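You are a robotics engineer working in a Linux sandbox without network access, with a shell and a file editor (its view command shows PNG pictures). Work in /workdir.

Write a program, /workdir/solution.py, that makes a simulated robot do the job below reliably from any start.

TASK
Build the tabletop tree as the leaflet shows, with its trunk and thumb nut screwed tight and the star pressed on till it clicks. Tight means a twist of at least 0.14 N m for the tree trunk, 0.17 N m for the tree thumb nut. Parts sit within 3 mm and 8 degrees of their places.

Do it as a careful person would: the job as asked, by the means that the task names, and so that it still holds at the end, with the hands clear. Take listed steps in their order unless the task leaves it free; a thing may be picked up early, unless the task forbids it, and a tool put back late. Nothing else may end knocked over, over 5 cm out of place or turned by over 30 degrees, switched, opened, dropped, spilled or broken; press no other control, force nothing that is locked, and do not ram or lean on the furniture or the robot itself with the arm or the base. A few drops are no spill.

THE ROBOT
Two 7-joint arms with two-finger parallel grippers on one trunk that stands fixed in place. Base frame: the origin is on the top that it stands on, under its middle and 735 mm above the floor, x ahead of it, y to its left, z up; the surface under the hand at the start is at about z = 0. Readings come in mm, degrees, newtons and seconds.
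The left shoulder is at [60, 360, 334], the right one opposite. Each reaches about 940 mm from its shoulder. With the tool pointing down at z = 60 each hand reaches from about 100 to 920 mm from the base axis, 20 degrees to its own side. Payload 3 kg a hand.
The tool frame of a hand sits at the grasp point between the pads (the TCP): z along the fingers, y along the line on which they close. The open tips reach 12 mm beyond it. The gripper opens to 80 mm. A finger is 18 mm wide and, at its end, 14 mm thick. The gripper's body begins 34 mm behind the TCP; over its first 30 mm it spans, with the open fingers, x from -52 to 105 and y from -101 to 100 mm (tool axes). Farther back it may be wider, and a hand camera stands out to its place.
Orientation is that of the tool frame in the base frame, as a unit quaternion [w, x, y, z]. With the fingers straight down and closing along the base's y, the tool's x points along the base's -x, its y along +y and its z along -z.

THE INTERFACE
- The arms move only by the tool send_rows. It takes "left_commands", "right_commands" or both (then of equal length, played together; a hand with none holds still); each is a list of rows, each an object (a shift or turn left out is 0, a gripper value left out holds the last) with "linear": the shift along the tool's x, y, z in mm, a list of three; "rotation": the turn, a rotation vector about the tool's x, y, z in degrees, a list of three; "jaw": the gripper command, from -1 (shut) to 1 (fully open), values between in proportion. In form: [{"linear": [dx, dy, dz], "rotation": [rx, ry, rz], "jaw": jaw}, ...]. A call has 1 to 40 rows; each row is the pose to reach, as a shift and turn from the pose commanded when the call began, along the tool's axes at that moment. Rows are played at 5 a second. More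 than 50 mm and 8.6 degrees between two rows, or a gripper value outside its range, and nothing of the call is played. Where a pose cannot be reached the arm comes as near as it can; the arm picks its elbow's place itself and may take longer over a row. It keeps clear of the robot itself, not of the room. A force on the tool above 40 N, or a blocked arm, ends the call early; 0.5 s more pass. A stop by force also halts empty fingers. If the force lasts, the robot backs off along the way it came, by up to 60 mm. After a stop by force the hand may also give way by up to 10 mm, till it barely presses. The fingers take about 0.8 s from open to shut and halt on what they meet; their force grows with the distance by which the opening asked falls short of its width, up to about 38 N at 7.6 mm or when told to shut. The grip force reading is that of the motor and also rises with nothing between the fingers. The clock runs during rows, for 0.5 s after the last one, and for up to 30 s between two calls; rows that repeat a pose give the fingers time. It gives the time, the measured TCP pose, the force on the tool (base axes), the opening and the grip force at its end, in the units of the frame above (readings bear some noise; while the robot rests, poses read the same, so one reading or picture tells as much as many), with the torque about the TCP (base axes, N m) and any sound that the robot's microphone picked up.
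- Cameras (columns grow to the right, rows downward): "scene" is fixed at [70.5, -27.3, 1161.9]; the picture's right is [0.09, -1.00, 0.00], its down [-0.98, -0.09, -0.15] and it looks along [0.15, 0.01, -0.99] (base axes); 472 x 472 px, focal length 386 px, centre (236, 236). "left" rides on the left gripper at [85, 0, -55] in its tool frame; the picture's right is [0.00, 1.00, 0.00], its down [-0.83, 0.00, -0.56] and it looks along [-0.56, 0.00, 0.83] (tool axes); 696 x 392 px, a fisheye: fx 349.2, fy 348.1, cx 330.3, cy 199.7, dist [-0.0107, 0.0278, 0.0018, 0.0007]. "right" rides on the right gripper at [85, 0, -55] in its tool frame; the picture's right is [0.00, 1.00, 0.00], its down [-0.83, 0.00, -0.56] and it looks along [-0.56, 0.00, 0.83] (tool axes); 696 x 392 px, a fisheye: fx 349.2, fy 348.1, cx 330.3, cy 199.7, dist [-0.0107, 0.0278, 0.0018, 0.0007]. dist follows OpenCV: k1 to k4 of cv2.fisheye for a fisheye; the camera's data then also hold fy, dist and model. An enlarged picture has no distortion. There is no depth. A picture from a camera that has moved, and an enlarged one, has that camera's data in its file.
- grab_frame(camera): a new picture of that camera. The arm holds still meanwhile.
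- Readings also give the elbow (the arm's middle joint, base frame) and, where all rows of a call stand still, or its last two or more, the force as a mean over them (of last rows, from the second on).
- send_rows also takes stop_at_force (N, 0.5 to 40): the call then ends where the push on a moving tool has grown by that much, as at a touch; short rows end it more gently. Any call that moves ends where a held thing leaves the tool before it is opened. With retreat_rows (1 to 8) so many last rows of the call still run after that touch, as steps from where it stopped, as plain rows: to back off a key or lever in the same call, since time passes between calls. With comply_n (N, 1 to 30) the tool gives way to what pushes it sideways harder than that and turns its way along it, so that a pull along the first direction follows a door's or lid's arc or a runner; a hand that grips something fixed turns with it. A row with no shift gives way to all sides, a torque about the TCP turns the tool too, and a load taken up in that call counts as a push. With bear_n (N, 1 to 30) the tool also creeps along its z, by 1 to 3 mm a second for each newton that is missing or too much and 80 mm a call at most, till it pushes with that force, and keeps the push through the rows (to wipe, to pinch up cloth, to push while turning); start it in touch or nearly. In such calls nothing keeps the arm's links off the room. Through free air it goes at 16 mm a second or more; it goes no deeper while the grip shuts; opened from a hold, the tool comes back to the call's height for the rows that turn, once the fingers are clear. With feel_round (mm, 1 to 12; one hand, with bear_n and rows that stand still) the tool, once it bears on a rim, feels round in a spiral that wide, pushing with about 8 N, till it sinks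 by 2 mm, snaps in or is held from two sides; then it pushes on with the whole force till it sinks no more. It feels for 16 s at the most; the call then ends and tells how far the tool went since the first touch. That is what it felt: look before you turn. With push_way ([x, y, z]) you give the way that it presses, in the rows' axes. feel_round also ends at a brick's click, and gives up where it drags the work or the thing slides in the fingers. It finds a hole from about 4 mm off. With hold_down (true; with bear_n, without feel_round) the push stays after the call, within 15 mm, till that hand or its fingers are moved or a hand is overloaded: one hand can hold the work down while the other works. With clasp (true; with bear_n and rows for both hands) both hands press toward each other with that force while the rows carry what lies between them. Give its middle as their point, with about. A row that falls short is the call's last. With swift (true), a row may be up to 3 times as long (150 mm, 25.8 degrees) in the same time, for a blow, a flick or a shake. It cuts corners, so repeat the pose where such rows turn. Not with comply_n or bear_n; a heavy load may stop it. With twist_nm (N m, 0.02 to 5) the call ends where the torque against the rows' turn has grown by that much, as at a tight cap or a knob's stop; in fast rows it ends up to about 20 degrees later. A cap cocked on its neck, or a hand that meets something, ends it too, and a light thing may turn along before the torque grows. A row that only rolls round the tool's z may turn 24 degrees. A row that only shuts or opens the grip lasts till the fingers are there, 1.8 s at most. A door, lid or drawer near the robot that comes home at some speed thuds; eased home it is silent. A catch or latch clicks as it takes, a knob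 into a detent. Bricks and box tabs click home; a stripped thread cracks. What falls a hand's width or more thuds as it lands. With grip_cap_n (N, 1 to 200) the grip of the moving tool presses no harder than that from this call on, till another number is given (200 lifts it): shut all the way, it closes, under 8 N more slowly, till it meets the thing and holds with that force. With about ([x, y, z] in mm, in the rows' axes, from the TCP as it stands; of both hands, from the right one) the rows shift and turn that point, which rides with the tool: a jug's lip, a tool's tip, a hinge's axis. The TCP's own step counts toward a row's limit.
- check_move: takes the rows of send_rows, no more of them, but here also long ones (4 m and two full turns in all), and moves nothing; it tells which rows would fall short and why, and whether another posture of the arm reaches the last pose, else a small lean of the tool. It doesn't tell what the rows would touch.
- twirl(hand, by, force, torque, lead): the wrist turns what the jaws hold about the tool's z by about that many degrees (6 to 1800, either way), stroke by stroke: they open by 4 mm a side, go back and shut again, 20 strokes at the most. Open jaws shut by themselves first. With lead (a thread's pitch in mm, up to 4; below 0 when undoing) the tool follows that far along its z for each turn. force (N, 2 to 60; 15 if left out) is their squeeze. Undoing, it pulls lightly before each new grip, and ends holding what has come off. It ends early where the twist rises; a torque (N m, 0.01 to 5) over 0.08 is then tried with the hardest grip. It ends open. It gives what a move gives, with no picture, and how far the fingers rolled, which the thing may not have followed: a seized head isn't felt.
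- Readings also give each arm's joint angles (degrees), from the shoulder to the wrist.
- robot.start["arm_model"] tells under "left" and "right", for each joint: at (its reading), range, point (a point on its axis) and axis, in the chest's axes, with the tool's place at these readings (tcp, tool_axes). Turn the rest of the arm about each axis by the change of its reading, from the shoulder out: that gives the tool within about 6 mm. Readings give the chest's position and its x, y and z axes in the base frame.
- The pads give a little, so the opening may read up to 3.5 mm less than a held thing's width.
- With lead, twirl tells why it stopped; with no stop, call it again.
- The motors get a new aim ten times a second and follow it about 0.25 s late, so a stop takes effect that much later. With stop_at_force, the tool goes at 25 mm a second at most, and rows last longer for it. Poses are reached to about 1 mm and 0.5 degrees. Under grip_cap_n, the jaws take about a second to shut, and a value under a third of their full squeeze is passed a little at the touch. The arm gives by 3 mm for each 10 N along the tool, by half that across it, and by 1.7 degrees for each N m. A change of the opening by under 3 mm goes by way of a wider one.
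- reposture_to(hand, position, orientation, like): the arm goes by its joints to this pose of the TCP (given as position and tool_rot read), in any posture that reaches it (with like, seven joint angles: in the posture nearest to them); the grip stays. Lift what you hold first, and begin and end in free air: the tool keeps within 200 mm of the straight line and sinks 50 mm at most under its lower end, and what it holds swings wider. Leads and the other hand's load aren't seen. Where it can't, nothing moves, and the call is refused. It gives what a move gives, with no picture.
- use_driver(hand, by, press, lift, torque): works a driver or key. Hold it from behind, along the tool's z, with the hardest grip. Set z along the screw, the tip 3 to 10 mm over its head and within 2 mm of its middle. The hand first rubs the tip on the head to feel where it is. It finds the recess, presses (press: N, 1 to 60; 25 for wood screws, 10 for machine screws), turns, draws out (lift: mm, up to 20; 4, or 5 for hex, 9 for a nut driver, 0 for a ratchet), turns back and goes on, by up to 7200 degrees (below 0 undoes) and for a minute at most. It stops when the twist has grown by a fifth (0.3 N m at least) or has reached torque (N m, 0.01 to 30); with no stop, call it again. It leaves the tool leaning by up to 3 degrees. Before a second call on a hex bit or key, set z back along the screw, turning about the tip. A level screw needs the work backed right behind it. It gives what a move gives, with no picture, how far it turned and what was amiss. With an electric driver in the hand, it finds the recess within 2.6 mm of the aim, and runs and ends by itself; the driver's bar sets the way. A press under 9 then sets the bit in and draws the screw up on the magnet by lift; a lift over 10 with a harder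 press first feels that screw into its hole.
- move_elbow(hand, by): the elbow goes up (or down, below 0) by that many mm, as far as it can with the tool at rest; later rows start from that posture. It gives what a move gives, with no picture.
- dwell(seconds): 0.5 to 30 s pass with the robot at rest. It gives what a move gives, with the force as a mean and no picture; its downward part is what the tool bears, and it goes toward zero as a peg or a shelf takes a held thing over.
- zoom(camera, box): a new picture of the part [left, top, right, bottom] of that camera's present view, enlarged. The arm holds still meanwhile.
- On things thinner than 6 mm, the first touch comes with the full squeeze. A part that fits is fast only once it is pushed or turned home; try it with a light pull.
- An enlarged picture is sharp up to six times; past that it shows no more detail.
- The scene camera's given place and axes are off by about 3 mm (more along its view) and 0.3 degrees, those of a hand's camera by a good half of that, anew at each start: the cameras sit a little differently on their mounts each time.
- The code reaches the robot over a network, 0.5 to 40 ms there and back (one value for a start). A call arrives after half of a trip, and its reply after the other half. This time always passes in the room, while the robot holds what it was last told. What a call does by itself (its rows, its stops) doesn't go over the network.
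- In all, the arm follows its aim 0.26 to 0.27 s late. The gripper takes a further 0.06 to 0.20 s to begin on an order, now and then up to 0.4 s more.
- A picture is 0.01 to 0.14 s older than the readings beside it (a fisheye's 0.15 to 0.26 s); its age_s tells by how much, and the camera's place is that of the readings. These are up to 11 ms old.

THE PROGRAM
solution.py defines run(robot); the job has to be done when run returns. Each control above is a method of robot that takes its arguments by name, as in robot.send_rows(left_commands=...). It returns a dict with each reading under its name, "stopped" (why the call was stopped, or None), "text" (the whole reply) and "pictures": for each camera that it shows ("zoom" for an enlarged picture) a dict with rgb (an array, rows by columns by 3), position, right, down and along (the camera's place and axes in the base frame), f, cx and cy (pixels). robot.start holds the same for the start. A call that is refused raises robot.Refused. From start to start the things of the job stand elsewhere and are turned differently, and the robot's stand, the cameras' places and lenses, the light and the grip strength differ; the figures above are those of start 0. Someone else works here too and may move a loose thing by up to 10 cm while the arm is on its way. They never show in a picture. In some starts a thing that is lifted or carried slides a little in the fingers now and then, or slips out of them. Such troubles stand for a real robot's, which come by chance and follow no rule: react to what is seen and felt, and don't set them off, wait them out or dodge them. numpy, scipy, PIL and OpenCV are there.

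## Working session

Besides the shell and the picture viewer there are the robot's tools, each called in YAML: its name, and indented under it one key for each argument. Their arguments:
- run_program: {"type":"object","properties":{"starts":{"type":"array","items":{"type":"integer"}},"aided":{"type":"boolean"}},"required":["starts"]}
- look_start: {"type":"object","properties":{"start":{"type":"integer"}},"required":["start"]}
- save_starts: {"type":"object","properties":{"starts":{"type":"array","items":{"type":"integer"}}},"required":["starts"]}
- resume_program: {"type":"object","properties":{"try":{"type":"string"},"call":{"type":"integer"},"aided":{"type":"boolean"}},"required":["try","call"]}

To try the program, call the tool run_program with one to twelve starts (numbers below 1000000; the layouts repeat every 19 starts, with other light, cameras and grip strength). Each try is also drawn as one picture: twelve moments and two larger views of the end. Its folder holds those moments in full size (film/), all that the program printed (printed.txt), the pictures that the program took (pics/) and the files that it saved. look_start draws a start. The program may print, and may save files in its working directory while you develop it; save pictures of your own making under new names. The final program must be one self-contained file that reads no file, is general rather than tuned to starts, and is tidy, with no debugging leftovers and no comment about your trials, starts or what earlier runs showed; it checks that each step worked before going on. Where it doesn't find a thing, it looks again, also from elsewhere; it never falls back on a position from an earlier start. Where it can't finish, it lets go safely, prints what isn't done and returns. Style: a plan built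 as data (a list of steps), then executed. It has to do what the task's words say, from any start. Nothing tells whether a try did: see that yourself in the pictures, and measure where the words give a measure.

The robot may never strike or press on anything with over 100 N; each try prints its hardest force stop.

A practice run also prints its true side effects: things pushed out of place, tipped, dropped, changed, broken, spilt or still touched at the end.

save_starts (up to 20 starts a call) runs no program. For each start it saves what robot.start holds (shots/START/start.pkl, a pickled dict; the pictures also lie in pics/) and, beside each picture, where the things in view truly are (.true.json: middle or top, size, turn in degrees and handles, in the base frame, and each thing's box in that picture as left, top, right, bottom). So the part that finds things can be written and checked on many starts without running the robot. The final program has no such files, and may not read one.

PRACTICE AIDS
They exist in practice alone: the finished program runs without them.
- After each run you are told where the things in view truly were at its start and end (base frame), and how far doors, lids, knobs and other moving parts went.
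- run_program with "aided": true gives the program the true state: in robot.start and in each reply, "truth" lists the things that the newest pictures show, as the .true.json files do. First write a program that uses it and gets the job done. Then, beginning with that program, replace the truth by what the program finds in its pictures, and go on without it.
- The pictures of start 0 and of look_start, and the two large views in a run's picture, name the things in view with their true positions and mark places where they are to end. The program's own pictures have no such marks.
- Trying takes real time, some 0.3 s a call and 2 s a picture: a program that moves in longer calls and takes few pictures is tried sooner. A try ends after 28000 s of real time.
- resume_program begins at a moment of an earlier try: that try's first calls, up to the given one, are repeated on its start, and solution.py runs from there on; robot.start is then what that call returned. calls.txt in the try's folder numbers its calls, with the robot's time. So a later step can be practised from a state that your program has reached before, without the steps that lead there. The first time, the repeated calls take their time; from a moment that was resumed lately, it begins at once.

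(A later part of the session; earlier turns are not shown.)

```bash
cd /workdir; cat src/c_vision.py
```

```text
# ---------------------------------------------------------------- pictures

# Brightness counts for less than colour, as shadows have edges too.
CHANNELS = np.array([[0.33, 0.33, 0.33], [1.6, -1.6, 0], [0.6, 0.6, -1.2]], np.float32).T

# Colours by how much redder and bluer they are than the board, and whether they glare.
COLOURS = {
    "dark": lambda r, b, glare: (r + b < -0.33) & (b - r > 0.25),
    "pale": lambda r, b, glare: (r + b < -0.33) & (b - r <= 0.25) & (r < -0.2),
    "gold": lambda r, b, glare: (b < -0.3) & (r > -0.18) | glare,
    "red": lambda r, b, glare: (r > 0.25) & (b > -0.05),
    "wood": lambda r, b, glare: (abs(r - 0.05) < 0.17) & (b > -0.3) & (b - r < 0.16),
    "board": lambda r, b, glare: np.hypot(r, b) < 0.09,
    "paper": lambda r, b, glare: np.hypot(r + 0.11, b - 0.16) < 0.08,
    "mat": lambda r, b, glare: np.hypot(r + 0.28, b - 0.11) < 0.11,
}


def tint(rgb):
    red, green, blue = cv2.split(cv2.log(rgb + 5))
    return red - green, blue - green


def camera_pose(picture):
    axes = np.column_stack([picture["right"], picture["down"], picture["along"]])
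    return make_pose(Rotation.from_matrix(axes).as_matrix(), picture["position"])


class Camera:
    """A hand camera: its lens, its place on the tool with a correction, and how it sees the board's wood."""

    def __init__(self, picture, tool):
        self.lens = picture
        self.size = np.array(picture["rgb"].shape[1::-1])
        self.mount = inv(tool) @ camera_pose(picture)
        self.fix = np.eye(4)
        self.wood = np.zeros(2)

    def pixels(self, local):
        """Where points in the camera's frame fall in its whole picture."""
        angle = np.arctan2(norm(local[..., :2]), local[..., 2])[..., None]
        bent = angle * np.polyval([*self.lens["dist"][::-1], 1], angle * angle)
        return unit(local[..., :2]) * bent * (self.lens["f"], self.lens["fy"]) + (self.lens["cx"], self.lens["cy"])


class View:
    """An enlarged picture, with the things that may hide others in it."""

    def __init__(self, picture, camera, screens=()):
        self.camera, self.screens = camera, list(screens)
        self.rgb = picture["rgb"].astype(np.float32)
        self.f, self.centre = picture["f"], np.array([picture["cx"], picture["cy"]])
        self.given = camera_pose(picture)
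        self.tool = self.given @ inv(camera.mount)
        self.blurs, self.grains, self.masks = {}, {}, {}

    @property
    def pose(self):
        return self.given @ self.camera.fix

    def project(self, local):
        return self.f * local[..., :2] / np.maximum(local[..., 2:], 1) + self.centre

    def shows(self, local):
        near, whole = self.project(local), self.camera.pixels(local)
        inside = (near > 3) & (near < np.array(self.rgb.shape[1::-1]) - 4) & (whole > 0) & (whole < self.camera.size)
        return inside.all(-1)

    def scale(self, point):
        """Pixels to the mm at a point."""
        return self.f / max(30, apply(inv(self.pose), point)[2])

    def blurred(self, width):
        level = max(0, round(2 * np.log2(width / 0.8)))
        if level not in self.blurs:
            self.blurs[level] = cv2.GaussianBlur(self.rgb, (0, 0), 0.8 * 2 ** (level / 2))
        return self.blurs[level]

    def grain(self, scale):
        """How much the picture is shrunk to 1.5 pixels a mm, and its edges' doubled directions there."""
        shrink = 1.5 ** -max(0, round(np.log(scale / 1.5) / np.log(1.5)))
        if shrink not in self.grains:
            small = cv2.resize(self.rgb, None, fx=shrink, fy=shrink, interpolation=cv2.INTER_AREA)
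            small = cv2.GaussianBlur(small, (0, 0), 0.9)
            level = small.mean(-1, keepdims=True) + 20
            dy, dx = (d @ CHANNELS / level for d in np.gradient(small, axis=(0, 1)))
            xx, yy, xy = (dx * dx).sum(-1), (dy * dy).sum(-1), (dx * dy).sum(-1)
            grain = np.dstack([xx - yy, 2 * xy]) / (xx + yy + 0.03 ** 2)[..., None]
            self.grains[shrink] = cv2.GaussianBlur(grain, (0, 0), 0.8)
        return shrink, self.grains[shrink]

    def mask(self, colour):
        """Where the picture has a colour."""
        if colour not in self.masks:
            rgb = self.blurred(1.1)
            red, blue = tint(rgb)
            glare = cv2.inRange(rgb, (235,) * 3, (256,) * 3) > 0
            self.masks[colour] = COLOURS[colour](red - self.camera.wood[0], blue - self.camera.wood[1], glare)
        return self.masks[colour]

    def matches(self, colour, points):
        """Which points of the room show in this view with a colour."""
        local = apply(inv(self.pose), points)
        x, y = np.moveaxis(self.project(local).round().astype(int), -1, 0)
        match = self.mask(colour)[y.clip(0, self.rgb.shape[0] - 1), x.clip(0, self.rgb.shape[1] - 1)]
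        match[match] = self.shows(local[match])
        return match

    def outline(self, shape, pose, screens=()):
        """The edge samples of a shape at a pose that this view shows."""
        eye = origin(self.pose)
        edges = shape.outline(apply(inv(pose), eye))
        edges = edges[self.shows(apply(inv(self.pose) @ pose, edges[:, 0]))]
        for other in [*self.screens, *screens]:
            edges = edges[~other.hides(apply(pose, edges[:, 0]), eye, 0.7)]
        return edges

    def share(self, shape, pose, screens=()):
        """How much of a shape's outline is neither hidden nor out of the picture."""
        return len(self.outline(shape, pose, screens)) / (len(shape.outline(apply(inv(pose), origin(self.pose)))) + 1)

    def trace(self, edges, local):
        """The pixels of edge samples, and the directions across the edges there."""
        pixels = self.project(apply(local, edges[:, 0]))
        along = unit(self.project(apply(local, edges[:, 0] + 0.1 * edges[:, 1])) - pixels)
        return pixels, along[:, ::-1] * (-1, 1)


def nearest_edges(view, pixels, across, reach, dark):
    """For each sample the offset in pixels to the likeliest edge within reach, and its strength."""
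    blur = max(0.8, reach / 6)
    steps = np.linspace(-1.25, 1.25, 21) * reach
    along = across[:, ::-1] * (1, -1)
    colours = 0
    for aside in (-2 * blur, 0, 2 * blur):
        spots = (pixels + aside * along)[:, None] + steps[:, None] * across[:, None]
        colours = colours + cv2.remap(view.blurred(blur), spots.astype(np.float32), None, cv2.INTER_CUBIC,
                                      borderMode=cv2.BORDER_REPLICATE) / 3
    pace = steps[1] - steps[0]
    rise = (colours[:, 2:] - colours[:, :-2]) @ CHANNELS / (2 * pace)
    slope = np.maximum(rise[..., 0], 0) if dark else norm(rise)
    before, here, after = slope[:, :-2], slope[:, 1:-1], slope[:, 2:]
    offset = steps[2:-2] + pace * np.clip(0.5 * (before - after) / (before - 2 * here + after - 1e-9), -0.5, 0.5)
    contrast = here * 2.5 * np.hypot(blur, 1) / (colours[:, 2:-2].mean(-1) + 20)
    strength = contrast ** 2 / (contrast ** 2 + 0.12 ** 2) * ((here >= before) & (here >= after))
    best = np.argmax(strength * np.sqrt(contrast) * np.exp(-1.5 * (offset / reach) ** 2), 1)
    rows = np.arange(len(pixels))
    return offset[rows, best], strength[rows, best]


def adjust(shape, views, locate, spread, reaches, screens=()):
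    """Fits the numbers x so that the shape at locate(x, view) lies on the edges in the views.

    spread is how far each number may be from zero, reaches how far edges are sought in each round.
    """
    spread = np.array(spread, float)
    x = np.zeros(len(spread))
    for reach in reaches:
        slopes, misses, weights, widths = [], [], [], []
        for view in views:
            pose, back = locate(x, view), inv(view.pose)
            edges = view.outline(shape, pose, screens)
            if len(edges) < 5:
                continue
            pixels, across = view.trace(edges, back @ pose)
            span = max(3.0, reach * view.scale(apply(pose, edges[:, 0].mean(0))))
            miss, strength = nearest_edges(view, pixels, across, span, shape.dark)
            moved = [view.project(apply(back @ locate(x + 0.01 * step, view), edges[:, 0])) for step in np.eye(len(x))]
            slopes.append(((np.array(moved) - pixels) * across).sum(-1).T / 0.01)
            misses.append(miss)
            weights.append(strength)
            widths.append(np.full(len(miss), span))
        if not slopes:
            break
        slopes, misses, weights, widths = (np.concatenate(v) for v in (slopes, misses, weights, widths))
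        change = np.zeros(len(x))
        for tolerance in (0.8, 0.5, 0.3, 0.2, 0.2):
            trust = weights / (1 + ((misses - slopes @ change) / (tolerance * widths)) ** 2) ** 2 / (0.5 * widths) ** 2
            normal = (slopes.T * trust) @ slopes + np.diag(spread ** -2)
            change = np.linalg.solve(normal, slopes.T @ (trust * misses) - x / spread ** 2)
        x = x + change
    return x


def agreement(shape, pose, views, screens=()):
    """The share of a shape's visible outline that lies on edges in the views."""
    hits = []
    for view in views:
        edges = view.outline(shape, pose, screens)
        if len(edges):
            slack = max(1.3, 0.5 * view.scale(apply(pose, edges[:, 0].mean(0))))
            miss, strength = nearest_edges(view, *view.trace(edges, inv(view.pose) @ pose), 2.5 * slack, shape.dark)
            hits.extend(strength * np.exp(-0.5 * (miss / slack) ** 2))
    return np.sum(hits) / (len(hits) + 5)


def fit(shape, pose, views, spread, reach=2.5, screens=(), frame=None):
    """The pose near the given one that suits the views best. spread is along and about the frame's axes."""
    frame = shift(*apply(pose, shape.middle)) if frame is None else frame
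    rest = inv(frame) @ pose

    def locate(x, view=None):
        return frame @ twist(x) @ rest

    return locate(adjust(shape, views, locate, spread, np.geomspace(reach, 0.9, 5), screens))


def grid(*reaches, step=1.5):
    """Shifts along x, y and z, each up to its reach."""
    return box(*(np.arange(-(reach // step), reach // step + 1) * step for reach in reaches))


def sweep(shape, pose, view, shifts, screens=()):
    """A quick measure of agreement for each of many shifts of a pose."""
    edges = view.outline(shape, pose, screens)
    if len(edges) < 12:
        return np.zeros(len(shifts))
    edges = edges[np.linspace(0, len(edges) - 1, min(len(edges), 70)).astype(int)]
    back = inv(view.pose)
    across = view.trace(edges, back @ pose)[1]
    doubled = np.c_[across[:, 0] ** 2 - across[:, 1] ** 2, 2 * across.prod(1)].astype(np.float32)
    shrink, grain = view.grain(view.scale(apply(pose, edges[:, 0].mean(0))))
    x, y, z = (np.add.outer(a, b) for a, b in zip((back[:3, :3] @ shifts.T).astype(np.float32),
                                                  apply(back @ pose, edges[:, 0]).T.astype(np.float32)))
    zoom, centre = np.float32(view.f * shrink) / z, ((view.centre + 0.5) * shrink - 0.5).astype(np.float32)
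    seen = cv2.remap(grain, x * zoom + centre[0], y * zoom + centre[1], cv2.INTER_NEAREST)
    return seen.reshape(len(shifts), -1) @ doubled.ravel() / (len(edges) + 5)


def search(shape, poses, views, shifts, screens=()):
    """The best shift of each pose, as (score, pose), the best first."""
    found = []
    for pose in poses:
        scores = sum(sweep(shape, pose, view, shifts, screens) for view in views) / len(views)
        found.append((scores.max(), shift(*shifts[scores.argmax()]) @ pose))
    return sorted(found, key=lambda item: -item[0])
```

```bash
cd /workdir; cat src/d_scene.py src/e_plan.py
```

```text
# ---------------------------------------------------------------- the table and what is on it

BOARD_TOP, CLUTTER_TOP = 9, 80
FOUND = 0.5  # the agreement from which a thing counts as seen


@dataclass(eq=False)
class Thing:
    """rests are the ways it can lie on a floor at z = 0, the usual one first."""
    shape: Shape
    pose: np.ndarray = None
    name: str = ""
    colour: str = "wood"
    rests: list = field(default_factory=list)

    @property
    def middle(self):
        return apply(self.pose, self.shape.middle)

    def hides(self, points, eye, margin):
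        back = inv(self.pose)
        return self.shape.hides(apply(back, points), apply(back, eye), margin)

    def overlaps(self, others, depth):
        """Whether the thing and one of the others reach into each other by more than depth."""
        for other in others:
            apart = norm(self.middle - other.middle)
            if apart < 13:
                return True
            if apart < self.shape.radius + other.shape.radius:
                for a, b in ((self, other), (other, self)):
                    points = apply(inv(a.pose), apply(b.pose, b.shape.skin))
                    if any(((points @ p[:, :3].T + p[:, 3]).max(1) < -depth).any() for p in a.shape.planes):
                        return True
        return False


def resting(shape, *turns):
    """Poses that set a shape, turned in these ways, on z = 0 with its middle over the origin."""
    poses = [way @ shift(*-shape.middle) for way in turns]
    return [shift(z=-apply(pose, shape.corners)[:, 2].min()) @ pose for pose in poses]


class Floor:
    """The height of the table cell by cell: the mat, the board on it, and unknown things."""
    STEP, CORNER, CELLS = 4, np.array([-40, -800]), (220, 400)

    def __init__(self, views):
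        seen = {colour: self.map(views, colour, z) for colour, z in (("board", BOARD_TOP), ("mat", 0))}
        self.board = self.largest(seen["board"] & ~seen["mat"], 3)
        rim = cv2.convexHull(cv2.findNonZero(self.board.astype(np.uint8)))
        self.board = cv2.fillConvexPoly(np.zeros(self.CELLS, np.uint8), rim, 1) > 0
        table = self.opened(seen["mat"], 7) | self.board
        clutter = self.opened(~table, 15)
        self.heights = np.where(clutter, CLUTTER_TOP, self.board * BOARD_TOP)
        self.low, self.high = (pick(self.points(0)[table], 0)[:2] for pick in (np.min, np.max))

    def points(self, z):
        cells = np.moveaxis(np.indices(self.CELLS), 0, -1) * self.STEP + self.CORNER
        return np.dstack([cells, np.zeros(self.CELLS) + z])

    def map(self, views, colour, z):
        return np.any([view.matches(colour, self.points(z)) for view in views], 0)

    @staticmethod
    def opened(mask, size):
        disc = cv2.getStructuringElement(cv2.MORPH_ELLIPSE, (size, size))
        return cv2.morphologyEx(mask.astype(np.uint8), cv2.MORPH_OPEN, disc) > 0

    def largest(self, mask, size):
        _, labels, stats, _ = cv2.connectedComponentsWithStats(self.opened(mask, size).astype(np.uint8))
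        return labels == 1 + np.argmax(np.r_[stats[1:, cv2.CC_STAT_AREA], 0])

    def at(self, points):
        cells = np.round((np.asarray(points)[..., :2] - self.CORNER) / self.STEP).astype(int)
        return self.heights[tuple(np.moveaxis(np.clip(cells, 0, np.array(self.CELLS) - 1), -1, 0))]


def patches(view, colour, floor, known):
    """The patches of a colour that no known thing explains, as points a little above the table."""
    mask = Floor.opened(view.mask(colour)[::2, ::2], 3)
    eye = origin(view.pose)
    rays = np.c_[(2 * np.c_[columns, rows] - view.centre) / view.f, np.ones(len(rows))] @ view.pose[:3, :3].T
    points = eye + rays * (BOARD_TOP + 14 - eye[2]) / np.minimum(rays[:, 2:], -0.1)
    keep = view.shows(apply(inv(view.pose), points))
    for thing in [*known, *view.screens]:
        keep[keep] = ~thing.hides(points[keep], eye, 4)
    mask[rows, columns] = keep
    labels = cv2.connectedComponents(cv2.dilate(mask.astype(np.uint8), np.ones((7, 7))))[1][rows, columns] * keep
    found = [points[labels == label] for label in np.unique(labels[keep])]
    return [patch for patch in found
            if 4 * len(patch) > 150 * view.scale(patch[0]) ** 2 and floor.at(patch.mean(0)) < CLUTTER_TOP]


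def strip(patch):
    """The middle, heading and length of the fullest straight strip in a patch."""
    yaws = np.radians(np.arange(0, 180, 4))
    across = (patch[:, :2] - patch[:, :2].mean(0)) @ [-np.sin(yaws), np.cos(yaws)]
    offsets = np.arange(-60, 61, 6)
    counts = (abs(across[::len(patch) // 300 + 1, :, None] - offsets) < 9).sum(0)
    way, offset = np.unravel_index(counts.argmax(), counts.shape)
    inside = abs(across[:, way] - offsets[offset]) < 22
    middle, size, yaw = cv2.minAreaRect(patch[inside, :2].astype(np.float32))
    return np.array(middle), yaw + 90 * (size[1] > size[0]), max(size)


def guesses(thing, rest, views, floor, marks):
    """Rough poses for a thing in one of its rests, as (score, pose, view). marks are its colour's patches."""
    def standing(place, yaws):
        return [shift(*place[:2], floor.at(place) % CLUTTER_TOP) @ turn(z=yaw) @ rest for yaw in yaws]

    yaws = range(0, 360, 12) if 1 < lean(rest) < 179 or thing.shape is STAR else [0]
    if thing.colour == "wood":
        for place in grid(450, 720, 0, step=90) + (400, 0, 20):
            near = [view for view in views if view.shows(apply(inv(view.pose), place))]
            for view in sorted(near, key=lambda v: norm(origin(v.pose) - place))[:2]:
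                yield from ((*peak, view) for peak in peaks(thing.shape, standing(place, yaws), view, floor))
    for view, patch in marks:
        place = patch.mean(0)
        if thing.colour in ("dark", "pale"):
            place, yaw, length = strip(patch)
            if abs(length - np.ptp(thing.shape.corners[:, 0])) > 25:
                continue
            yaws = [yaw + side + off for side in (0, 180)[:1 + (abs(rest[2, 1]) > 0.5)] for off in (-4, -2, 0, 2, 4)]
        reach = 24 if thing.shape is STAR else 14
        yield *search(thing.shape, standing(place, yaws), [view], grid(reach, reach, 0))[0], view


def peaks(shape, poses, view, floor):
    """The good places for a shape within a tile of the table."""
    shifts = grid(48, 48, 0, step=1.6)
    free = floor.at(origin(poses[0]) + shifts) < CLUTTER_TOP
    if not free.any():
        return
    scores = np.array([sweep(shape, pose, view, shifts) for pose in poses]) * free
    for _ in range(3):
        way, spot = np.unravel_index(scores.argmax(), scores.shape)
        yield scores[way, spot], shift(*shifts[spot]) @ poses[way]
        scores[:, norm(shifts - shifts[spot]) < 18] = 0


def colour_share(thing, pose, view, screens):
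    """How much of what shows of a thing at a pose has its colour."""
    eye = origin(view.pose)
    points = apply(pose, thing.shape.skin[::len(thing.shape.skin) // 150 + 1])
    points = points[Thing(thing.shape, pose).hides(points, eye, -1.5) & view.shows(apply(inv(view.pose), points))]
    for other in [*view.screens, *screens]:
        points = points[~other.hides(points, eye, 1)]
    return view.matches(thing.colour, points).sum() / (len(points) + 1)


def likeness(thing, pose, view, screens):
    """How well a thing at a pose explains a view, by its edges and its colour."""
    return agreement(thing.shape, pose, [view], screens) * min(1, colour_share(thing, pose, view, screens) / 0.55)


def levelled(thing, pose, eye, floor):
    """The nearest pose in which a thing rests level on the table, as seen along the same line of sight."""
    rest = max(thing.rests, key=lambda rest: rest[2, :3] @ pose[2, :3])
    ray = apply(pose, thing.shape.middle) - eye
    height = floor.at(eye + ray) % CLUTTER_TOP
    place = eye + ray * (height + apply(rest, thing.shape.middle)[2] - eye[2]) / ray[2]
    return shift(*place[:2], height) @ turn(z=heading(pose @ inv(rest))) @ rest


def settle(thing, pose, view, floor, screens=()):
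    """Fits a thing on the table, level unless a slant suits the view clearly better. Gives a score too."""
    level = fit(thing.shape, levelled(thing, pose, origin(view.pose), floor), [view], (4, 4, 0.3, 0.05, 0.05, 3), 3, screens)
    options = [(likeness(thing, level, view, screens), level)]
    if options[0][0] < 0.85 and len(thing.rests) > 1:
        for start in (level, pose):
            slanted = fit(thing.shape, start, [view], (4, 4, 3, 6, 6, 3), 5, screens)
            options.append((likeness(thing, slanted, view, screens) - 0.05, slanted))
    return max(options, key=lambda option: option[0])


def find(things, views, floor, known, usual=True):
    """Gives a pose to those things that the views show, in their usual rests or in the others."""
    marks = {colour: [(view, patch) for view in views if colour != "wood" for patch in patches(view, colour, floor, known)]
             for colour in {thing.colour for thing in things}}
    finds = []
    for thing in {thing.shape: thing for thing in things}.values():
        for rest in thing.rests[:1] if usual else thing.rests[1:]:
            rough = sorted(guesses(thing, rest, views, floor, marks[thing.colour]), key=lambda guess: -guess[0])
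            tried = []
            for score, pose, view in rough:
                found = Thing(thing.shape, pose)
                if score < max(0.2, 0.6 * rough[0][0]) or len(tried) > 3 + 2 * sum(t.shape is thing.shape for t in things):
                    break
                if sum(norm(found.middle - place) < 15 for place in tried) < 2 and not found.overlaps(known, 6):
                    tried.append(found.middle)
                    score, found.pose = settle(thing, pose, view, floor, known)
                    finds.append((score * min(1, view.share(thing.shape, found.pose, known) / 0.8), found))
    taken = list(known)
    for score, found in sorted(finds, key=lambda item: -item[0]):
        wanted = [thing for thing in things if thing.shape is found.shape and thing.pose is None]
        LOG.append((score, found, bool(wanted), found.overlaps(taken, 3)))
        if wanted and score > FOUND and not found.overlaps(taken, 3):
            wanted[0].pose = found.pose
            taken.append(wanted[0])


def find_leaflet(views, floor):
    """The leaflet's pose, from its lower edge: the near side of the largest patch of paper."""
    paper = floor.largest(floor.map(views, "paper", BOARD_TOP) & floor.board, 3)
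    points = floor.points(BOARD_TOP)[paper]
    if len(points) < 500:
        return None
    edge = points[points[:, 0] < points[:, 0].min() + 30]
    start = shift(edge[:, 0].min(), (edge[:, 1].min() + edge[:, 1].max()) / 2, BOARD_TOP)
    return search(LEAFLET, [start @ turn(z=yaw) for yaw in range(-12, 13, 2)], views, grid(16, 24, 0, step=2))[0][1]


def wood_tint(views):
    """The tint of the board, which is the commonest warm one."""
    tints = np.vstack([np.dstack(tint(view.blurred(1.1)[::8, ::8])).reshape(-1, 2) for view in views])
    warm = tints[(tints[:, 0] > 0.03) & (tints[:, 0] - tints[:, 1] > 0.22)]
    middle = np.median(warm, 0)
    for reach in (0.12, 0.08, 0.05, 0.05):
        middle = warm[norm(warm - middle) < reach].mean(0)
    return middle


LOG = []
# ---------------------------------------------------------------- the parts and how they can be held


@dataclass
class Hold:
    """The tool's pose in a part's frame, the width between the pads, and how much it is disliked."""
    tool: np.ndarray
    width: float
    cost: float


@dataclass(eq=False)
class Part(Thing):
    """twins are the turns that leave it looking the same; seat is its pose on the tree."""
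    twins: list = field(default_factory=list)
    holds: list = field(default_factory=list)
    seat: np.ndarray = None
    fall: float = 0.0  # how far it may be left to slide down the rod
    placed: bool = False


def holds(pinches, pitches, liked=0, roll=0):
    """Holds with the pads' middle at (x, y, z, width, cost), closing along y or along y rolled about x."""
    return [Hold(shift(x, y, z) @ turn(x=roll) @ pointing(0, pitch) @ shift(z=-PAD), width,
                 cost + abs(wrap(pitch - liked)) / 25)
            for x, y, z, width, cost in pinches for pitch in pitches]


UPRIGHT, ON_SIDE, UPSIDE_DOWN = np.eye(4), turn(x=90), turn(x=180)
HALF_TURNS, ALL_TURNS = [UPRIGHT, turn(z=180)], [turn(z=yaw) for yaw in range(0, 360, 15)]


def round_part(name, colour, shape, height, width, level, fall, liked):
    both_ways = shape is not COLLAR
    ways = [UPRIGHT] + [shift(z=height) @ UPSIDE_DOWN] * both_ways
    grips = []
    for pitch in (0, 12, 22, 32, -15, -30):
        low = 1.8 + (12 - PAD) * np.cos(np.radians(pitch)) + 9 * abs(np.sin(np.radians(pitch)))
        grips += holds([(-pitch / 15, 0, max(low, height * 0.6), width, 0)], [pitch], liked)
    grips += holds([(x, 0, height / 2, width, 3) for x in (-4, 0)], (-42, -48, -90), liked)
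    if not both_ways:
        grips += holds([(0, 0, 4, width, 3)], (160, 180, 200), 180)
    rests = resting(shape, UPRIGHT, ON_SIDE, *[UPSIDE_DOWN] * (not both_ways))
    return Part(shape, None, name, colour, rests, [way @ spin for way in ways for spin in ALL_TURNS], grips,
                shift(z=level), fall)


def bough(name, colour, length, level):
    shape = bough_shape(length, colour == "dark")
    offsets = [x for x in (20, 26, 32, 38, 44, 50, 58) if x <= length / 2 - 15]
    grips = holds([(-x, 0, 14.5, 14, x / 30) for x in offsets], (0, -10, -20, -30, -40), -10)
    grips += holds([(x, 0, 14.5, 14, 1 + abs(x) / 30) for x in offsets[:3] + [-x for x in offsets[:3]]], (15, 30), 15)
    ends = [side * x for side in (-1, 1) for x in {13, min(40, length / 2 - 30)}]
    grips += holds([(x, 0, 11.5, 14, 4) for x in (-26, 26)], (150, 180, 210), 180)
    for roll in (90, -90):
        grips += holds([(x, -4.5 * np.sign(roll), 13, 26, 4) for x in ends], (-20, 0, 15, 30), 0, roll)
    return Part(shape, None, name, colour, resting(shape, UPRIGHT, ON_SIDE, UPSIDE_DOWN), HALF_TURNS, grips,
                shift(z=level) @ turn(z=90 * (colour == "dark")))


def trunk():
    grips = holds([(0, 0, TRUNK_TOP - 16.5, 6, 0)], [0]) + holds([(0, 0, 175, 6, 4)], (-20, 20, -45, -60))
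    return Part(TRUNK, None, "trunk", "wood", resting(TRUNK, UPRIGHT, turn(x=-93.5)), ALL_TURNS, grips, shift(z=BASE_TOP))


def star():
    grips = holds([(0, 0, 31, 12, 0)], (0, 15, 30, -15, -30))
    grips += [Hold(turn(z=90) @ hold.tool, 57, 4) for hold in holds([(x, 0, 35, 57, 0) for x in (-6, 6)],
                                                                     (-60, -90, -120, 60, 90, 120))]
    return Part(STAR, None, "star", "gold", [shift(z=8)] + resting(STAR, ON_SIDE), HALF_TURNS, grips,
                shift(z=BASE_TOP + TRUNK_TOP - 12) @ turn(z=90))


# ---------------------------------------------------------------- reach and clearance


class Reach:
    """Where an arm's elbow and wrist go, with the elbow up, and how near its joints come to their stops."""

    def __init__(self, model, chest):
        points, tcp = np.array(model["point"]), np.array(model["tcp"])
        self.shoulder = points[1] + chest
        self.upper, self.fore = norm(points[3] - points[1]), norm(points[4] - points[3])
        self.aside, self.back = norm(points[6] - points[5]), (tcp - points[6]) @ model["tool_axes"][2]
        self.kink = np.arccos(abs(unit(points[4] - points[3]) @ model["axis"][4]))
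        self.side = np.sign(self.shoulder[1])
        self.rolls = np.sort(np.array(model["range"][6]) * self.side)

    def solve(self, poses):
        """For many poses: the strain (inf out of reach), the wrist's roll, and points along the arm."""
        ahead = poses[:, :3, 2]
        flange = poses[:, :3, 3] - self.back * ahead
        out = fore = unit((flange - self.shoulder) * (1, 1, 0))
        for _ in range(12):
            out = unit(out + unit(fore - ahead * (fore * ahead).sum(1)[:, None]))
            out = unit(out - ahead * (out * ahead).sum(1)[:, None])
            wrist = flange - self.aside * out
            span, way = norm(wrist - self.shoulder), unit(wrist - self.shoulder)
            hinge = unit(np.cross((0, 0, 1), way))
            bend = np.arccos(np.clip((span ** 2 + self.fore ** 2 - self.upper ** 2) / (2 * span * self.fore), -1, 1))
            link, fore = (way * np.cos(a)[:, None] + np.cross(hinge, way) * np.sin(a)[:, None]
                          for a in (bend, bend + self.kink))
        axis = unit(np.cross(fore, ahead))
        flex = np.degrees(np.arccos((fore * ahead).sum(1)))
        skew = np.degrees(np.arccos(np.clip((axis * hinge).sum(1), -1, 1)))
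        roll = np.degrees(np.arctan2(-(poses[:, :3, 1] * out).sum(1), -(poses[:, :3, 0] * out).sum(1)))
        roll = self.rolls.mean() + wrap(roll - self.rolls.mean())
        room = np.array([(span - 245) / 60, (self.upper + self.fore - 12 - span) / 50, (flex - 14) / 20, (165 - flex) / 20,
                         (115 - skew) / 40, (roll - self.rolls[0] - 8) / 15, (self.rolls[1] - 8 - roll) / 15])
        strain = np.where((room > 0).all(0) & (abs((axis * out).sum(1)) < 0.1), (2 * (1 - room).clip(0) ** 2).sum(0), np.inf)
        elbow = wrist - self.fore * link
        balls = [wrist + (elbow - wrist) * share for share in np.linspace(0, 1, 6)]
        balls += [wrist + 30 * axis, wrist - 30 * axis, flange + 30 * ahead, flange - 30 * ahead]
        return strain, roll, np.stack(balls, 1)


class Space:
    """What an arm has to keep clear of."""
    ARM = 60

    def __init__(self, things, floor):
        self.points = np.vstack([apply(thing.pose, thing.shape.skin) for thing in things])
        self.tall, self.floor = self.points[self.points[:, 2] > 60][::3], floor

    def gap(self, shape, pose):
        """The clearance of a shape from the things and from the table."""
        points = apply(pose, shape.skin)
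        near = self.points[((self.points > points.min(0) - 30) & (self.points < points.max(0) + 30)).all(1)]
        return shape.distance(apply(inv(pose), near)), (points[:, 2] - self.floor.at(points)).min()

    def clearance(self, tool, opening, balls):
        """The least room that is left, where fingers may come closer than the hand and the hand than the arm."""
        tips, tips_up = self.gap(fingers(round(opening))[0], tool)
        arm = min(norm(self.tall[:, None] - balls).min(initial=200), (balls[:, 2] - self.floor.at(balls)).min(),
                  (self.floor.high + (60, 0) - balls[:, :2]).min())
        return min(tips + 2, 10 * tips_up, *self.gap(HAND, tool), arm - self.ARM)


LEAST_ROOM = 3.5


def crowding(room):
    return np.inf if room < LEAST_ROOM else 4 * (max(0, 18 - room) / 14) ** 2


def opening_for(hold):
    return min(80, hold.width + 16)


def best_poses(reach, space, tools, opening, rises):
    """The cost of each tool pose and of those straight above it, as the arm comes down by rises."""
    costs = np.where(tools[:, 2, 2] < -0.55, 0.0, np.inf)
    solved = [reach.solve(shift(z=rise) @ tools) for rise in rises]
    costs += np.max([strain for strain, _, _ in solved], 0)
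    for i in np.nonzero(np.isfinite(costs))[0]:
        room = 30
        for rise, (_, _, balls) in zip(rises, solved):
            if room >= LEAST_ROOM:
                room = min(room, space.clearance(shift(z=rise) @ tools[i], opening, balls[i]))
        costs[i] += crowding(room)
    return costs


def ways_to_take(reach, space, part, hold):
    """The ways to take a part in a hold, as (cost, the part's pose as it is then thought of)."""
    poses = part.pose @ np.array(part.twins)
    costs = best_poses(reach, space, poses @ hold.tool, opening_for(hold), (0, 35, 70, 130, 200))
    return [(costs[i], poses[i]) for i in np.argsort(costs) if np.isfinite(costs[i])]


def ways_to_put(reach, space, part, hold, tree, entry):
    """The ways to bring a part down to its seat, as (cost, seat, how far above it it is let go)."""
    seats = tree @ part.seat @ np.array([twin for twin in part.twins if twin[2, 2] > 0])
    above = entry - seats[0, 2, 3]
    for short in [0, *np.arange(above % 10, min(part.fall, above - 25), 10)]:
        rises = np.linspace(0, above - short + 30, 4)
        costs = best_poses(reach, space, shift(z=short) @ seats @ hold.tool, hold.width + 10, rises)
        if np.isfinite(costs).any():
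            return [(costs[i] + short / 25, seats[i], short) for i in np.argsort(costs) if np.isfinite(costs[i])]
    return []
```

```bash
cd /workdir; cat tv.py; cat tmp/ik.py; cat tmp/det.py
```

```text
import sys,glob,json,pickle,time,os
exec(''.join(open(f).read() for f in sorted(glob.glob('/workdir/src/[a-e]_*.py'))))
np.set_printoptions(precision=2,suppress=True,linewidth=160)
def cams(s):
    st=pickle.load(open(f'/workdir/shots/{s%19}/start.pkl','rb'))
    return {h:Camera(st['pictures'][h],make_pose(np.array(st['arm_model'][h]['tool_axes']).T,st[h+'_position'])) for h in ('left','right')}
def loadpic(f):
    d=json.load(open(f[:-4]+'.json')); d={k:np.array(v) if isinstance(v,list) else v for k,v in d.items()}; d['rgb']=cv2.imread(f)[:,:,::-1]; return d
def draw(view,items,crop=True,size=500,gain=1.0,screens=()):
    im=np.clip(view.rgb*gain,0,255).astype(np.uint8)[:,:,::-1].copy(); P=[]
    for sh,p in items:
        e=view.outline(sh,p,screens)
        if len(e): P.append(view.trace(e,inv(view.pose)@p)[0])
    P=np.vstack(P) if P else np.array([[0,0],[695,695.]])
    c=(P.min(0)+P.max(0))/2; r=(P.max(0)-P.min(0)).max()*0.58+6
    if not crop: c=np.array([348,348.]); r=348
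    k=size/(2*r); M=np.array([[k,0,-k*(c[0]-r)],[0,k,-k*(c[1]-r)]])
    im=cv2.warpAffine(im,M,(size,size),flags=cv2.INTER_CUBIC)
    for q in P@M[:,:2].T+M[:,2]: cv2.circle(im,tuple((q*16).round().astype(int).tolist()),12,(255,0,255),-1,cv2.LINE_AA,4)
    return im
def tile(ims,nc,out='/workdir/tmp/m.png'):
    ims=list(ims)
    while len(ims)%nc: ims.append(ims[0]*0)
    cv2.imwrite(out,np.vstack([np.hstack(ims[i:i+nc]) for i in range(0,len(ims),nc)]))
def camsof(st): return {h:Camera(st['pictures'][h],make_pose(np.array(st['arm_model'][h]['tool_axes']).T,st[h+'_position'])) for h in ('left','right')}
def sharp(sh,P,V,slack=0.25):
    hits=[]
    for v in V:
        e=v.outline(sh,P)
        if not len(e): continue
        k=v.scale(apply(P,e[:,0].mean(0))); miss,st=nearest_edges(v,*v.trace(e,inv(v.pose)@P),max(3,k*1.0),sh.dark)
        hits.extend(st*np.exp(-.5*(miss/k/slack)**2))
    return np.mean(hits)
class Fake(Shape):
    def __init__(s,e): s.edges=np.vstack(e); s.planes=[]; s.dark=False; s.barrels=(); s.middle=np.zeros(3)
def load15(s):
    recs,st=pickle.load(open(f'/workdir/runs/015_start{s}/recs.pkl','rb')); C=camsof(st)
    for h in C:
        V=[View(r['pic'],C[h]) for r in recs if r['tag']=='finger' and r['hand']==h][:2]
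        x=adjust(Fake(pad_edges(80)),V,lambda x,v: v.pose@inv(twist(x))@inv(v.pose)@v.tool,[2,2,2,.1,.1,.3],[4,3,2,1,.6,.4,.3]); C[h].fix=twist(x)
    return lambda tag,h:[View(r['pic'],C[h]) for r in recs if r['tag']==tag and r['hand']==h]

LEN=dict(longest=190,long=155,short=120,shortest=85)
def truepose(t):
    c=np.array(t['centre'],float); n=t['name']
    h={'collar':10,'bough':13,'bead':7,'trunk':98.5,'nut':5,'star':28}.get(n.split()[-1],0)
    return shift(*c)@turn(z=t['yaw'])@shift(z=-h)
def kit():
    U,SIDE,FLIP=np.eye(4),turn(x=90),turn(x=180)
    K=[Thing(BASE,None,'base','wood',resting(BASE,U)),Thing(TRUNK,None,'tree trunk','wood',resting(TRUNK,U,turn(x=93.5))),Thing(COLLAR,None,'tree collar','red',resting(COLLAR,U,FLIP,SIDE)),Thing(NUT,None,'tree thumb nut','gold',resting(NUT,U,SIDE)),Thing(STAR,None,'tree star','gold',[shift(z=8)]+resting(STAR,SIDE))]
    K+=[Thing(BEAD,None,'wooden bead','wood',resting(BEAD,U,SIDE)) for i in range(3)]
    for n,l in LEN.items():
        for c in ('dark','pale'):
            sh=bough_shape(l,c=='dark'); K.append(Thing(sh,None,f'{n} {c} bough',c,resting(sh,U,SIDE,FLIP)))
    return K
def parts():
    P=[trunk(),round_part('collar','red',COLLAR,20,52,26,170,32)]
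    for i,(n,l) in enumerate(LEN.items()):
        P+=[bough(f'{n} dark bough','dark',l,52+40*i),bough(f'{n} pale bough','pale',l,52+40*i)]
        if i<3: P.append(round_part('bead','wood',BEAD,14,24,78+40*i,120,32))
    return P+[round_part('nut','gold',NUT,10,24.5,198,0,0),star()]
exec(open('/workdir/tv.py').read())
import re
st=pickle.load(open('shots/0/start.pkl','rb')); R={h:Reach(st['arm_model'][h],np.array(st['chest position'])) for h in('left','right')}
print(vars(R['left']),R['right'].rolls)
seen=set()
for f in ('runs/014_start0/log.txt','runs/015_start19/log.txt'):
  for l in open(f):
    m=re.match(r'\s+(left|right) (\[.*?\]) yp \[(.*?)\] el (\[.*?\]) q (\[.*?\])',l)
    if not m: continue
    h=m[1]; p=eval(m[2]); y,t=map(float,m[3].split()); k=(h,)+tuple(np.round(np.array(p)/15))
    if k in seen: continue
    seen.add(k); s,r,b=R[h].solve((shift(*p)@pointing(y,t))[None]); q=eval(m[5])
    print(h,p,y,t,'strain %.1f roll %.0f/%.0f'%(s[0],r[0],q[6]*R[h].side),'elbow',b[0,5].round(),m[4],q[3:6])
exec(open('/workdir/tv.py').read())
ims=[]
for s in map(int,sys.argv[1:]):
    recs,T,B=pickle.load(open(f'runs/014_start{s}/recs.pkl','rb')); C=cams(s); t=time.time()
    V=[View(r['pic'],C[r['hand']]) for r in recs if r['tag']=='survey']
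    for h in C: C[h].wood=wood_tint([v for v in V if v.camera is C[h] and abs(apply(v.pose,[(348-v.centre[0])/v.f*500,0,500])[1])<230])
    F=Floor(V); L=Thing(LEAFLET,find_leaflet(V,F)); print(s,[C[h].wood for h in C],F.low,F.high,'leaf',origin(L.pose)-B,heading(L.pose),'%.1fs'%(time.time()-t))
    ims.append(cv2.resize((np.sqrt(F.heights)*28).astype(np.uint8),None,fx=1.3,fy=1.3))
    K=kit(); t=time.time(); LOG.clear()
    find(K,V,F,[L]); print('%.1fs'%(time.time()-t))
    miss=[k for k in K if k.pose is None]
    if miss: find(miss,V,F,[L]+[k for k in K if k.pose is not None],False); print('%.1fs'%(time.time()-t))
    out=[]
    for k in K:
        if k.pose is None: out.append(f'MISSING {k.name}'); continue
        e=min(([k.middle-t['centre'],t['tilt']] for t in T if t['name']==k.name),key=lambda a:norm(a[0]),default=[k.middle-B+[0,0,13],0])
        sc=[x[0] for x in LOG if x[1].pose is k.pose][0]
        out.append('%s %.2f e%.0f'%(k.name.replace('tree ','').replace(' bough',''),sc,norm(e[0]))+(' tilt %.0f/%.0f'%(lean(k.pose),e[1]) if lean(k.pose)>1 or e[1] else ''))
    print('  ',' | '.join(out))
    nm={k.shape:k.name for k in K}
    print('   false:',[(nm[x[1].shape],round(float(x[0]),2),x[1].middle.round().tolist()) for x in LOG if not x[3] and not any(x[1].pose is k.pose for k in K)][:3])
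tile(ims,3)
```

View /workdir/start0/pics/000_scene.png

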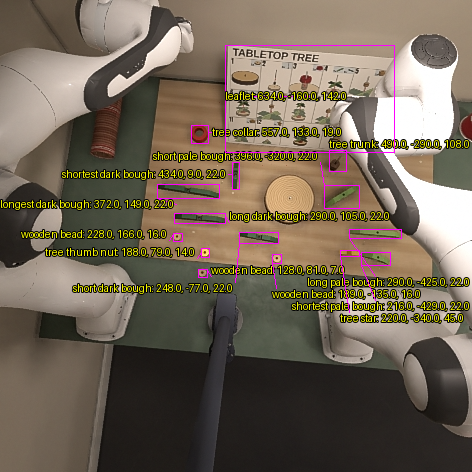

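```bash
cd /workdir; cat dev.py; python3 - <<'E'
import pickle,numpy as np
st=pickle.load(open('shots/0/start.pkl','rb')); m=st['arm_model']['left']
for k,v in m.items(): print(k,v)
print(st.keys())
E
python3 -c "
import json
for t in json.load(open('/workdir/shots/0/pics/000_scene.true.json')): print(t)
" 2>&1 | head -30; ls shots/0 shots/0/pics
```

```text
import numpy as np, cv2, pickle, time
from scipy.spatial.transform import Rotation as Rot
def quatR(q): return Rot.from_quat([q[1],q[2],q[3],q[0]]).as_matrix()
def Rquat(R):
    q=Rot.from_matrix(R).as_quat(); return [float(q[3]),float(q[0]),float(q[1]),float(q[2])]
DOWN=np.diag([-1.,1,-1])
def Rz(a): return Rot.from_euler('z',a,degrees=True).as_matrix()
def Ry(a): return Rot.from_euler('y',a,degrees=True).as_matrix()
def Rx(a): return Rot.from_euler('x',a,degrees=True).as_matrix()
def down(yaw,pitch=0): return Rz(yaw)@DOWN@Ry(pitch)
class Bot:
    def __init__(s,robot): s.r=robot; s.last=robot.start; s.n=0
    def pose(s,h): return np.array(s.last[h+'_position'],float),quatR(s.last[h+'_tool_rot'])
    def rows(s,h,p,R=None,step=45,turn=8,jaw=None):
        p0,R0=s.pose(h)
        if R is None: R=R0
        d=R0.T@(np.array(p,float)-p0); rv=Rot.from_matrix(R0.T@R).as_rotvec(degrees=True)
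        n=max(1,int(np.ceil(max(np.linalg.norm(d)/step,np.linalg.norm(rv)/turn))))
        rows=[dict(linear=(d*(i+1)/n).tolist(),rotation=(rv*(i+1)/n).tolist()) for i in range(n)]
        if jaw is not None:
            for r in rows: r['jaw']=jaw
        return rows
    def call(s,name,**k):
        r=getattr(s.r,name)(**k)
        if 'left_position' in r: s.last=r
        return r
    def send(s,h,rows,**k): return s.call('send_rows',**{h+'_commands':rows},**k)
    def go(s,h,p,R=None,step=45,turn=8,jaw=None,**k):
        while True:
            rows=s.rows(h,p,R,step,turn,jaw)
            r=s.send(h,rows[:40],**k)
            if len(rows)<=40 or r['stopped']: return r
    def say(s,tag,h):
        r=s.last
        p,R=s.pose(h)
        print(tag,'t',r['t'],p,'yaw %.1f'%np.degrees(np.arctan2(-R[1,0],-R[0,0])),'F',r[h+'_wrist_force'],'T',r[h+'_ft_torque'],'gap',r[h+'_finger_gap'],r[h+'_finger_force'],'stop',r['stopped'])
    def save(s,name,pic):
        cv2.imwrite(name+'.png',pic['rgb'][:,:,::-1])
def project(pic,P):
    d=np.atleast_2d(P)-pic['position']
    x,y,z=d@pic['right'],d@pic['down'],d@pic['along']
    if pic.get('model')=='fisheye':
        r=np.hypot(x,y)+1e-9; th=np.arctan2(r,z); k=pic['dist']
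        td=th*(1+k[0]*th**2+k[1]*th**4+k[2]*th**6+k[3]*th**8)
        return np.stack([pic['f']*td*x/r+pic['cx'],pic['fy']*td*y/r+pic['cy']],-1)
    return np.stack([pic['f']*x/z+pic['cx'],pic['f']*y/z+pic['cy']],-1)
def zoom_at(b,h,P,half,pic=None):
    if pic is None: pic=b.r.grab_frame(camera=h)['pictures'][h]
    u,v=project(pic,P)[0]; H,W=pic['rgb'].shape[:2]
    u=min(max(u,half),W-half); v=min(max(v,half),H-half)
    return b.r.zoom(camera=h,box=[int(u-half),int(v-half),int(u+half),int(v+half)])['pictures']['zoom']
def look_pose(P,dist,yaw,elev):
    """camera looks at P from dist, heading yaw (0: along +x), elev below horizontal; camera above the fingers when level"""
    R=Rz(yaw)@DOWN@Ry(90-elev+34.3)  # camera up
    R=Rz(yaw+180)@DOWN@Ry(34.3+(90-elev))
    al=R@np.array([-0.5639,0,0.8258])
    cam=np.array(P)-al*dist
    return cam-R@np.array([85,0,-55.]),R
def fine(b,h,p,R,n=4,tol=0.15,verbose=False):
    for i in range(n):
        q,Q=b.pose(h)
        e=np.linalg.norm(q-p); a=np.degrees(Rot.from_matrix(Q.T@R).magnitude())
        if verbose: print('  fine',np.round(q-p,2),round(a,2))
        if e<tol and a<0.15: return
        rows=b.rows(h,p,R); b.send(h,rows+rows[-1:])
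def jaw(b,h,mm,n=1,**k):
    return b.send(h,[dict(jaw=mm/40-1)]*n,**k)
def extra(r):
    return ' | '.join(l for l in r['text'].split('\n') if not l.startswith(('left','right','chest','t:')))
def truth(r,name):
    return [(t['centre'],t['yaw'],t['tilt'],t['foot_top_z'],t['size']) for t in r.get('truth',[]) if name in t['name']]
def tilted(point,yaw,tilt,s=0):
    """pad centre at point (shifted back by s horizontally)"""
    R=down(yaw,-tilt); f=Rz(yaw)@[1,0,0]
    return np.array(point,float)-f*s-R[:,2]*3,R
def mean_ft(b,h,n=4):
    F=[];T=[]
    for i in range(n):
        r=b.call('dwell',seconds=0.5); F.append(r[h+'_wrist_force']); T.append(r[h+'_ft_torque'])
    return np.mean(F,0),np.mean(T,0),np.std(T,0)
CAM=np.array([85.,0,-55])
def pose_yp(R,near=0):
    yaw=np.degrees(np.arctan2(-R[0,1],R[1,1])); yaw=near+(yaw-near+180)%360-180
    M=(Rz(yaw)@DOWN).T@R
    return yaw,np.degrees(np.arctan2(M[0,2],M[0,0]))
class Bot2(Bot):
    def __init__(s,robot):
        super().__init__(robot); s.yaw={h:pose_yp(s.pose(h)[1])[0] for h in ('left','right')}; s.log=open('log.txt','w'); s.t0=time.time(); s.recs=[]
    def call(s,name,**k):
        r=super().call(name,**k)
        hs=[h for h in ('left','right') if h+'_commands' in k or k.get('hand')==h]
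        s.log.write('%.0f %s %s | %s\n'%(time.time()-s.t0,name,r.get('t'),extra(r)[:200]))
        for h in hs if 't' in r else []: s.log.write('     %s %s yp %s el %s q %s F %s gap %s\n'%(h,r[h+'_position'],np.round(pose_yp(s.pose(h)[1]),1),r[h+'_elbow'],r[h+'_joint angles'],r[h+'_wrist_force'],r[h+'_finger_gap']))
        s.log.flush(); return r
    def path(s,h,goal,n=None,step=48,turn=8):
        p0,R0=s.pose(h); y0,t0=pose_yp(R0,s.yaw[h]); p,y,t=goal
        m=max(1,int(np.ceil(max(np.linalg.norm(p-p0)/step,np.hypot(y-y0,t-t0)/turn))))
        if n is None: return m
        return [dict(linear=(R0.T@(p-p0)*a).tolist(),rotation=Rot.from_matrix(R0.T@down(y0+(y-y0)*a,t0+(t-t0)*a)).as_rotvec(degrees=True).tolist()) for a in np.arange(1,n+1)/n]
    def move(s,goals,step=48,**k):
        n=max(s.path(h,g,step=step) for h,g in goals.items())
        r=s.call('send_rows',**{h+'_commands':s.path(h,g,n) for h,g in goals.items()},**k)
        for h,g in goals.items(): s.yaw[h]=g[1]
        return r
    def zoom(s,h,box,tag):
        r=s.call('zoom',camera=h,box=[int(v) for v in box]); pic=r['pictures']['zoom']
        s.recs.append(dict(tag=tag,hand=h,pic=pic,truth=r.get('truth'),read={k:v for k,v in s.last.items() if k not in('pictures','truth','text')}))
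        return pic
def cam_at(c,yaw,pitch): return (np.array(c,float)-down(yaw,pitch)@CAM,yaw,pitch)
def fish(b,h):
    p,R=b.pose(h); m=b.r.start['pictures'][h]; R0=quatR(b.r.start[h+'_tool_rot'])
    o=dict(m); o['position']=p+R@CAM
    for k in('right','down','along'): o[k]=R@R0.T@m[k]
    return o
def zoom_on(b,h,P,rad,tag):
    f=fish(b,h); u,v=project(f,P)[0]; half=max(30,f['f']*rad/np.linalg.norm(P-f['position']))
    return b.zoom(h,[max(0,u-half),max(0,v-half),min(696,u+half),min(392,v+half)],tag)
def aim(P,dist,yaw,pitch,up=10,side=0):
    """camera sees P at dist, up degrees above its axis"""
    a=np.radians(34.3-up); d=down(yaw,pitch)@(Rx(-side)@np.array([-np.sin(a),0,np.cos(a)]))
    return cam_at(P-d*dist,yaw,pitch)
at [9.03, 4.05, 5.33, 113.9, -0.42, 62.08, 14.54]
range [[-164.0, 164.0], [-99.0, 99.0], [-164.0, 164.0], [6.0, 174.0], [-164.0, 164.0], [-33.0, 179.0], [-209.0, 119.0]]
point [[60.0, 360.0, 0.0], [60.0, 360.0, 0.0], [82.0, 356.5, 315.2], [161.7, 336.1, 309.5], [527.7, 241.8, 202.5], [527.7, 241.8, 202.5], [612.9, 219.7, 95.5]]
axis [[0.0, 0.0, -1.0], [0.1569, 0.9876, 0.0], [-0.0697, 0.0111, -0.9975], [0.2477, 0.9688, -0.0065], [-0.8553, 0.2218, 0.4683], [0.2511, 0.968, 0.0], [0.0, 0.0, 1.0]]
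slides [False, False, False, False, False, False, False]
tcp [612.9, 219.7, -4.5]
tool_axes [[-1.0, 0.0, 0.0], [0.0, 1.0, 0.0], [0.0, 0.0, -1.0]]
dict_keys(['stopped', 'text', 't', 'left_position', 'left_tool_rot', 'left_wrist_force', 'left_ft_torque', 'left_finger_gap', 'left_finger_force', 'left_joint angles', 'left_elbow', 'right_position', 'right_tool_rot', 'right_wrist_force', 'right_ft_torque', 'right_finger_gap', 'right_finger_force', 'right_joint angles', 'right_elbow', 'chest position', 'chest axes', 'pictures', 'arm_model'])
time_s
things
shots/0:
pics
start.pkl

shots/0/pics:
000_left.json
000_left.png
000_left.true.json
000_right.json
000_right.png
000_right.true.json
000_scene.json
000_scene.png
000_scene.true.json
```

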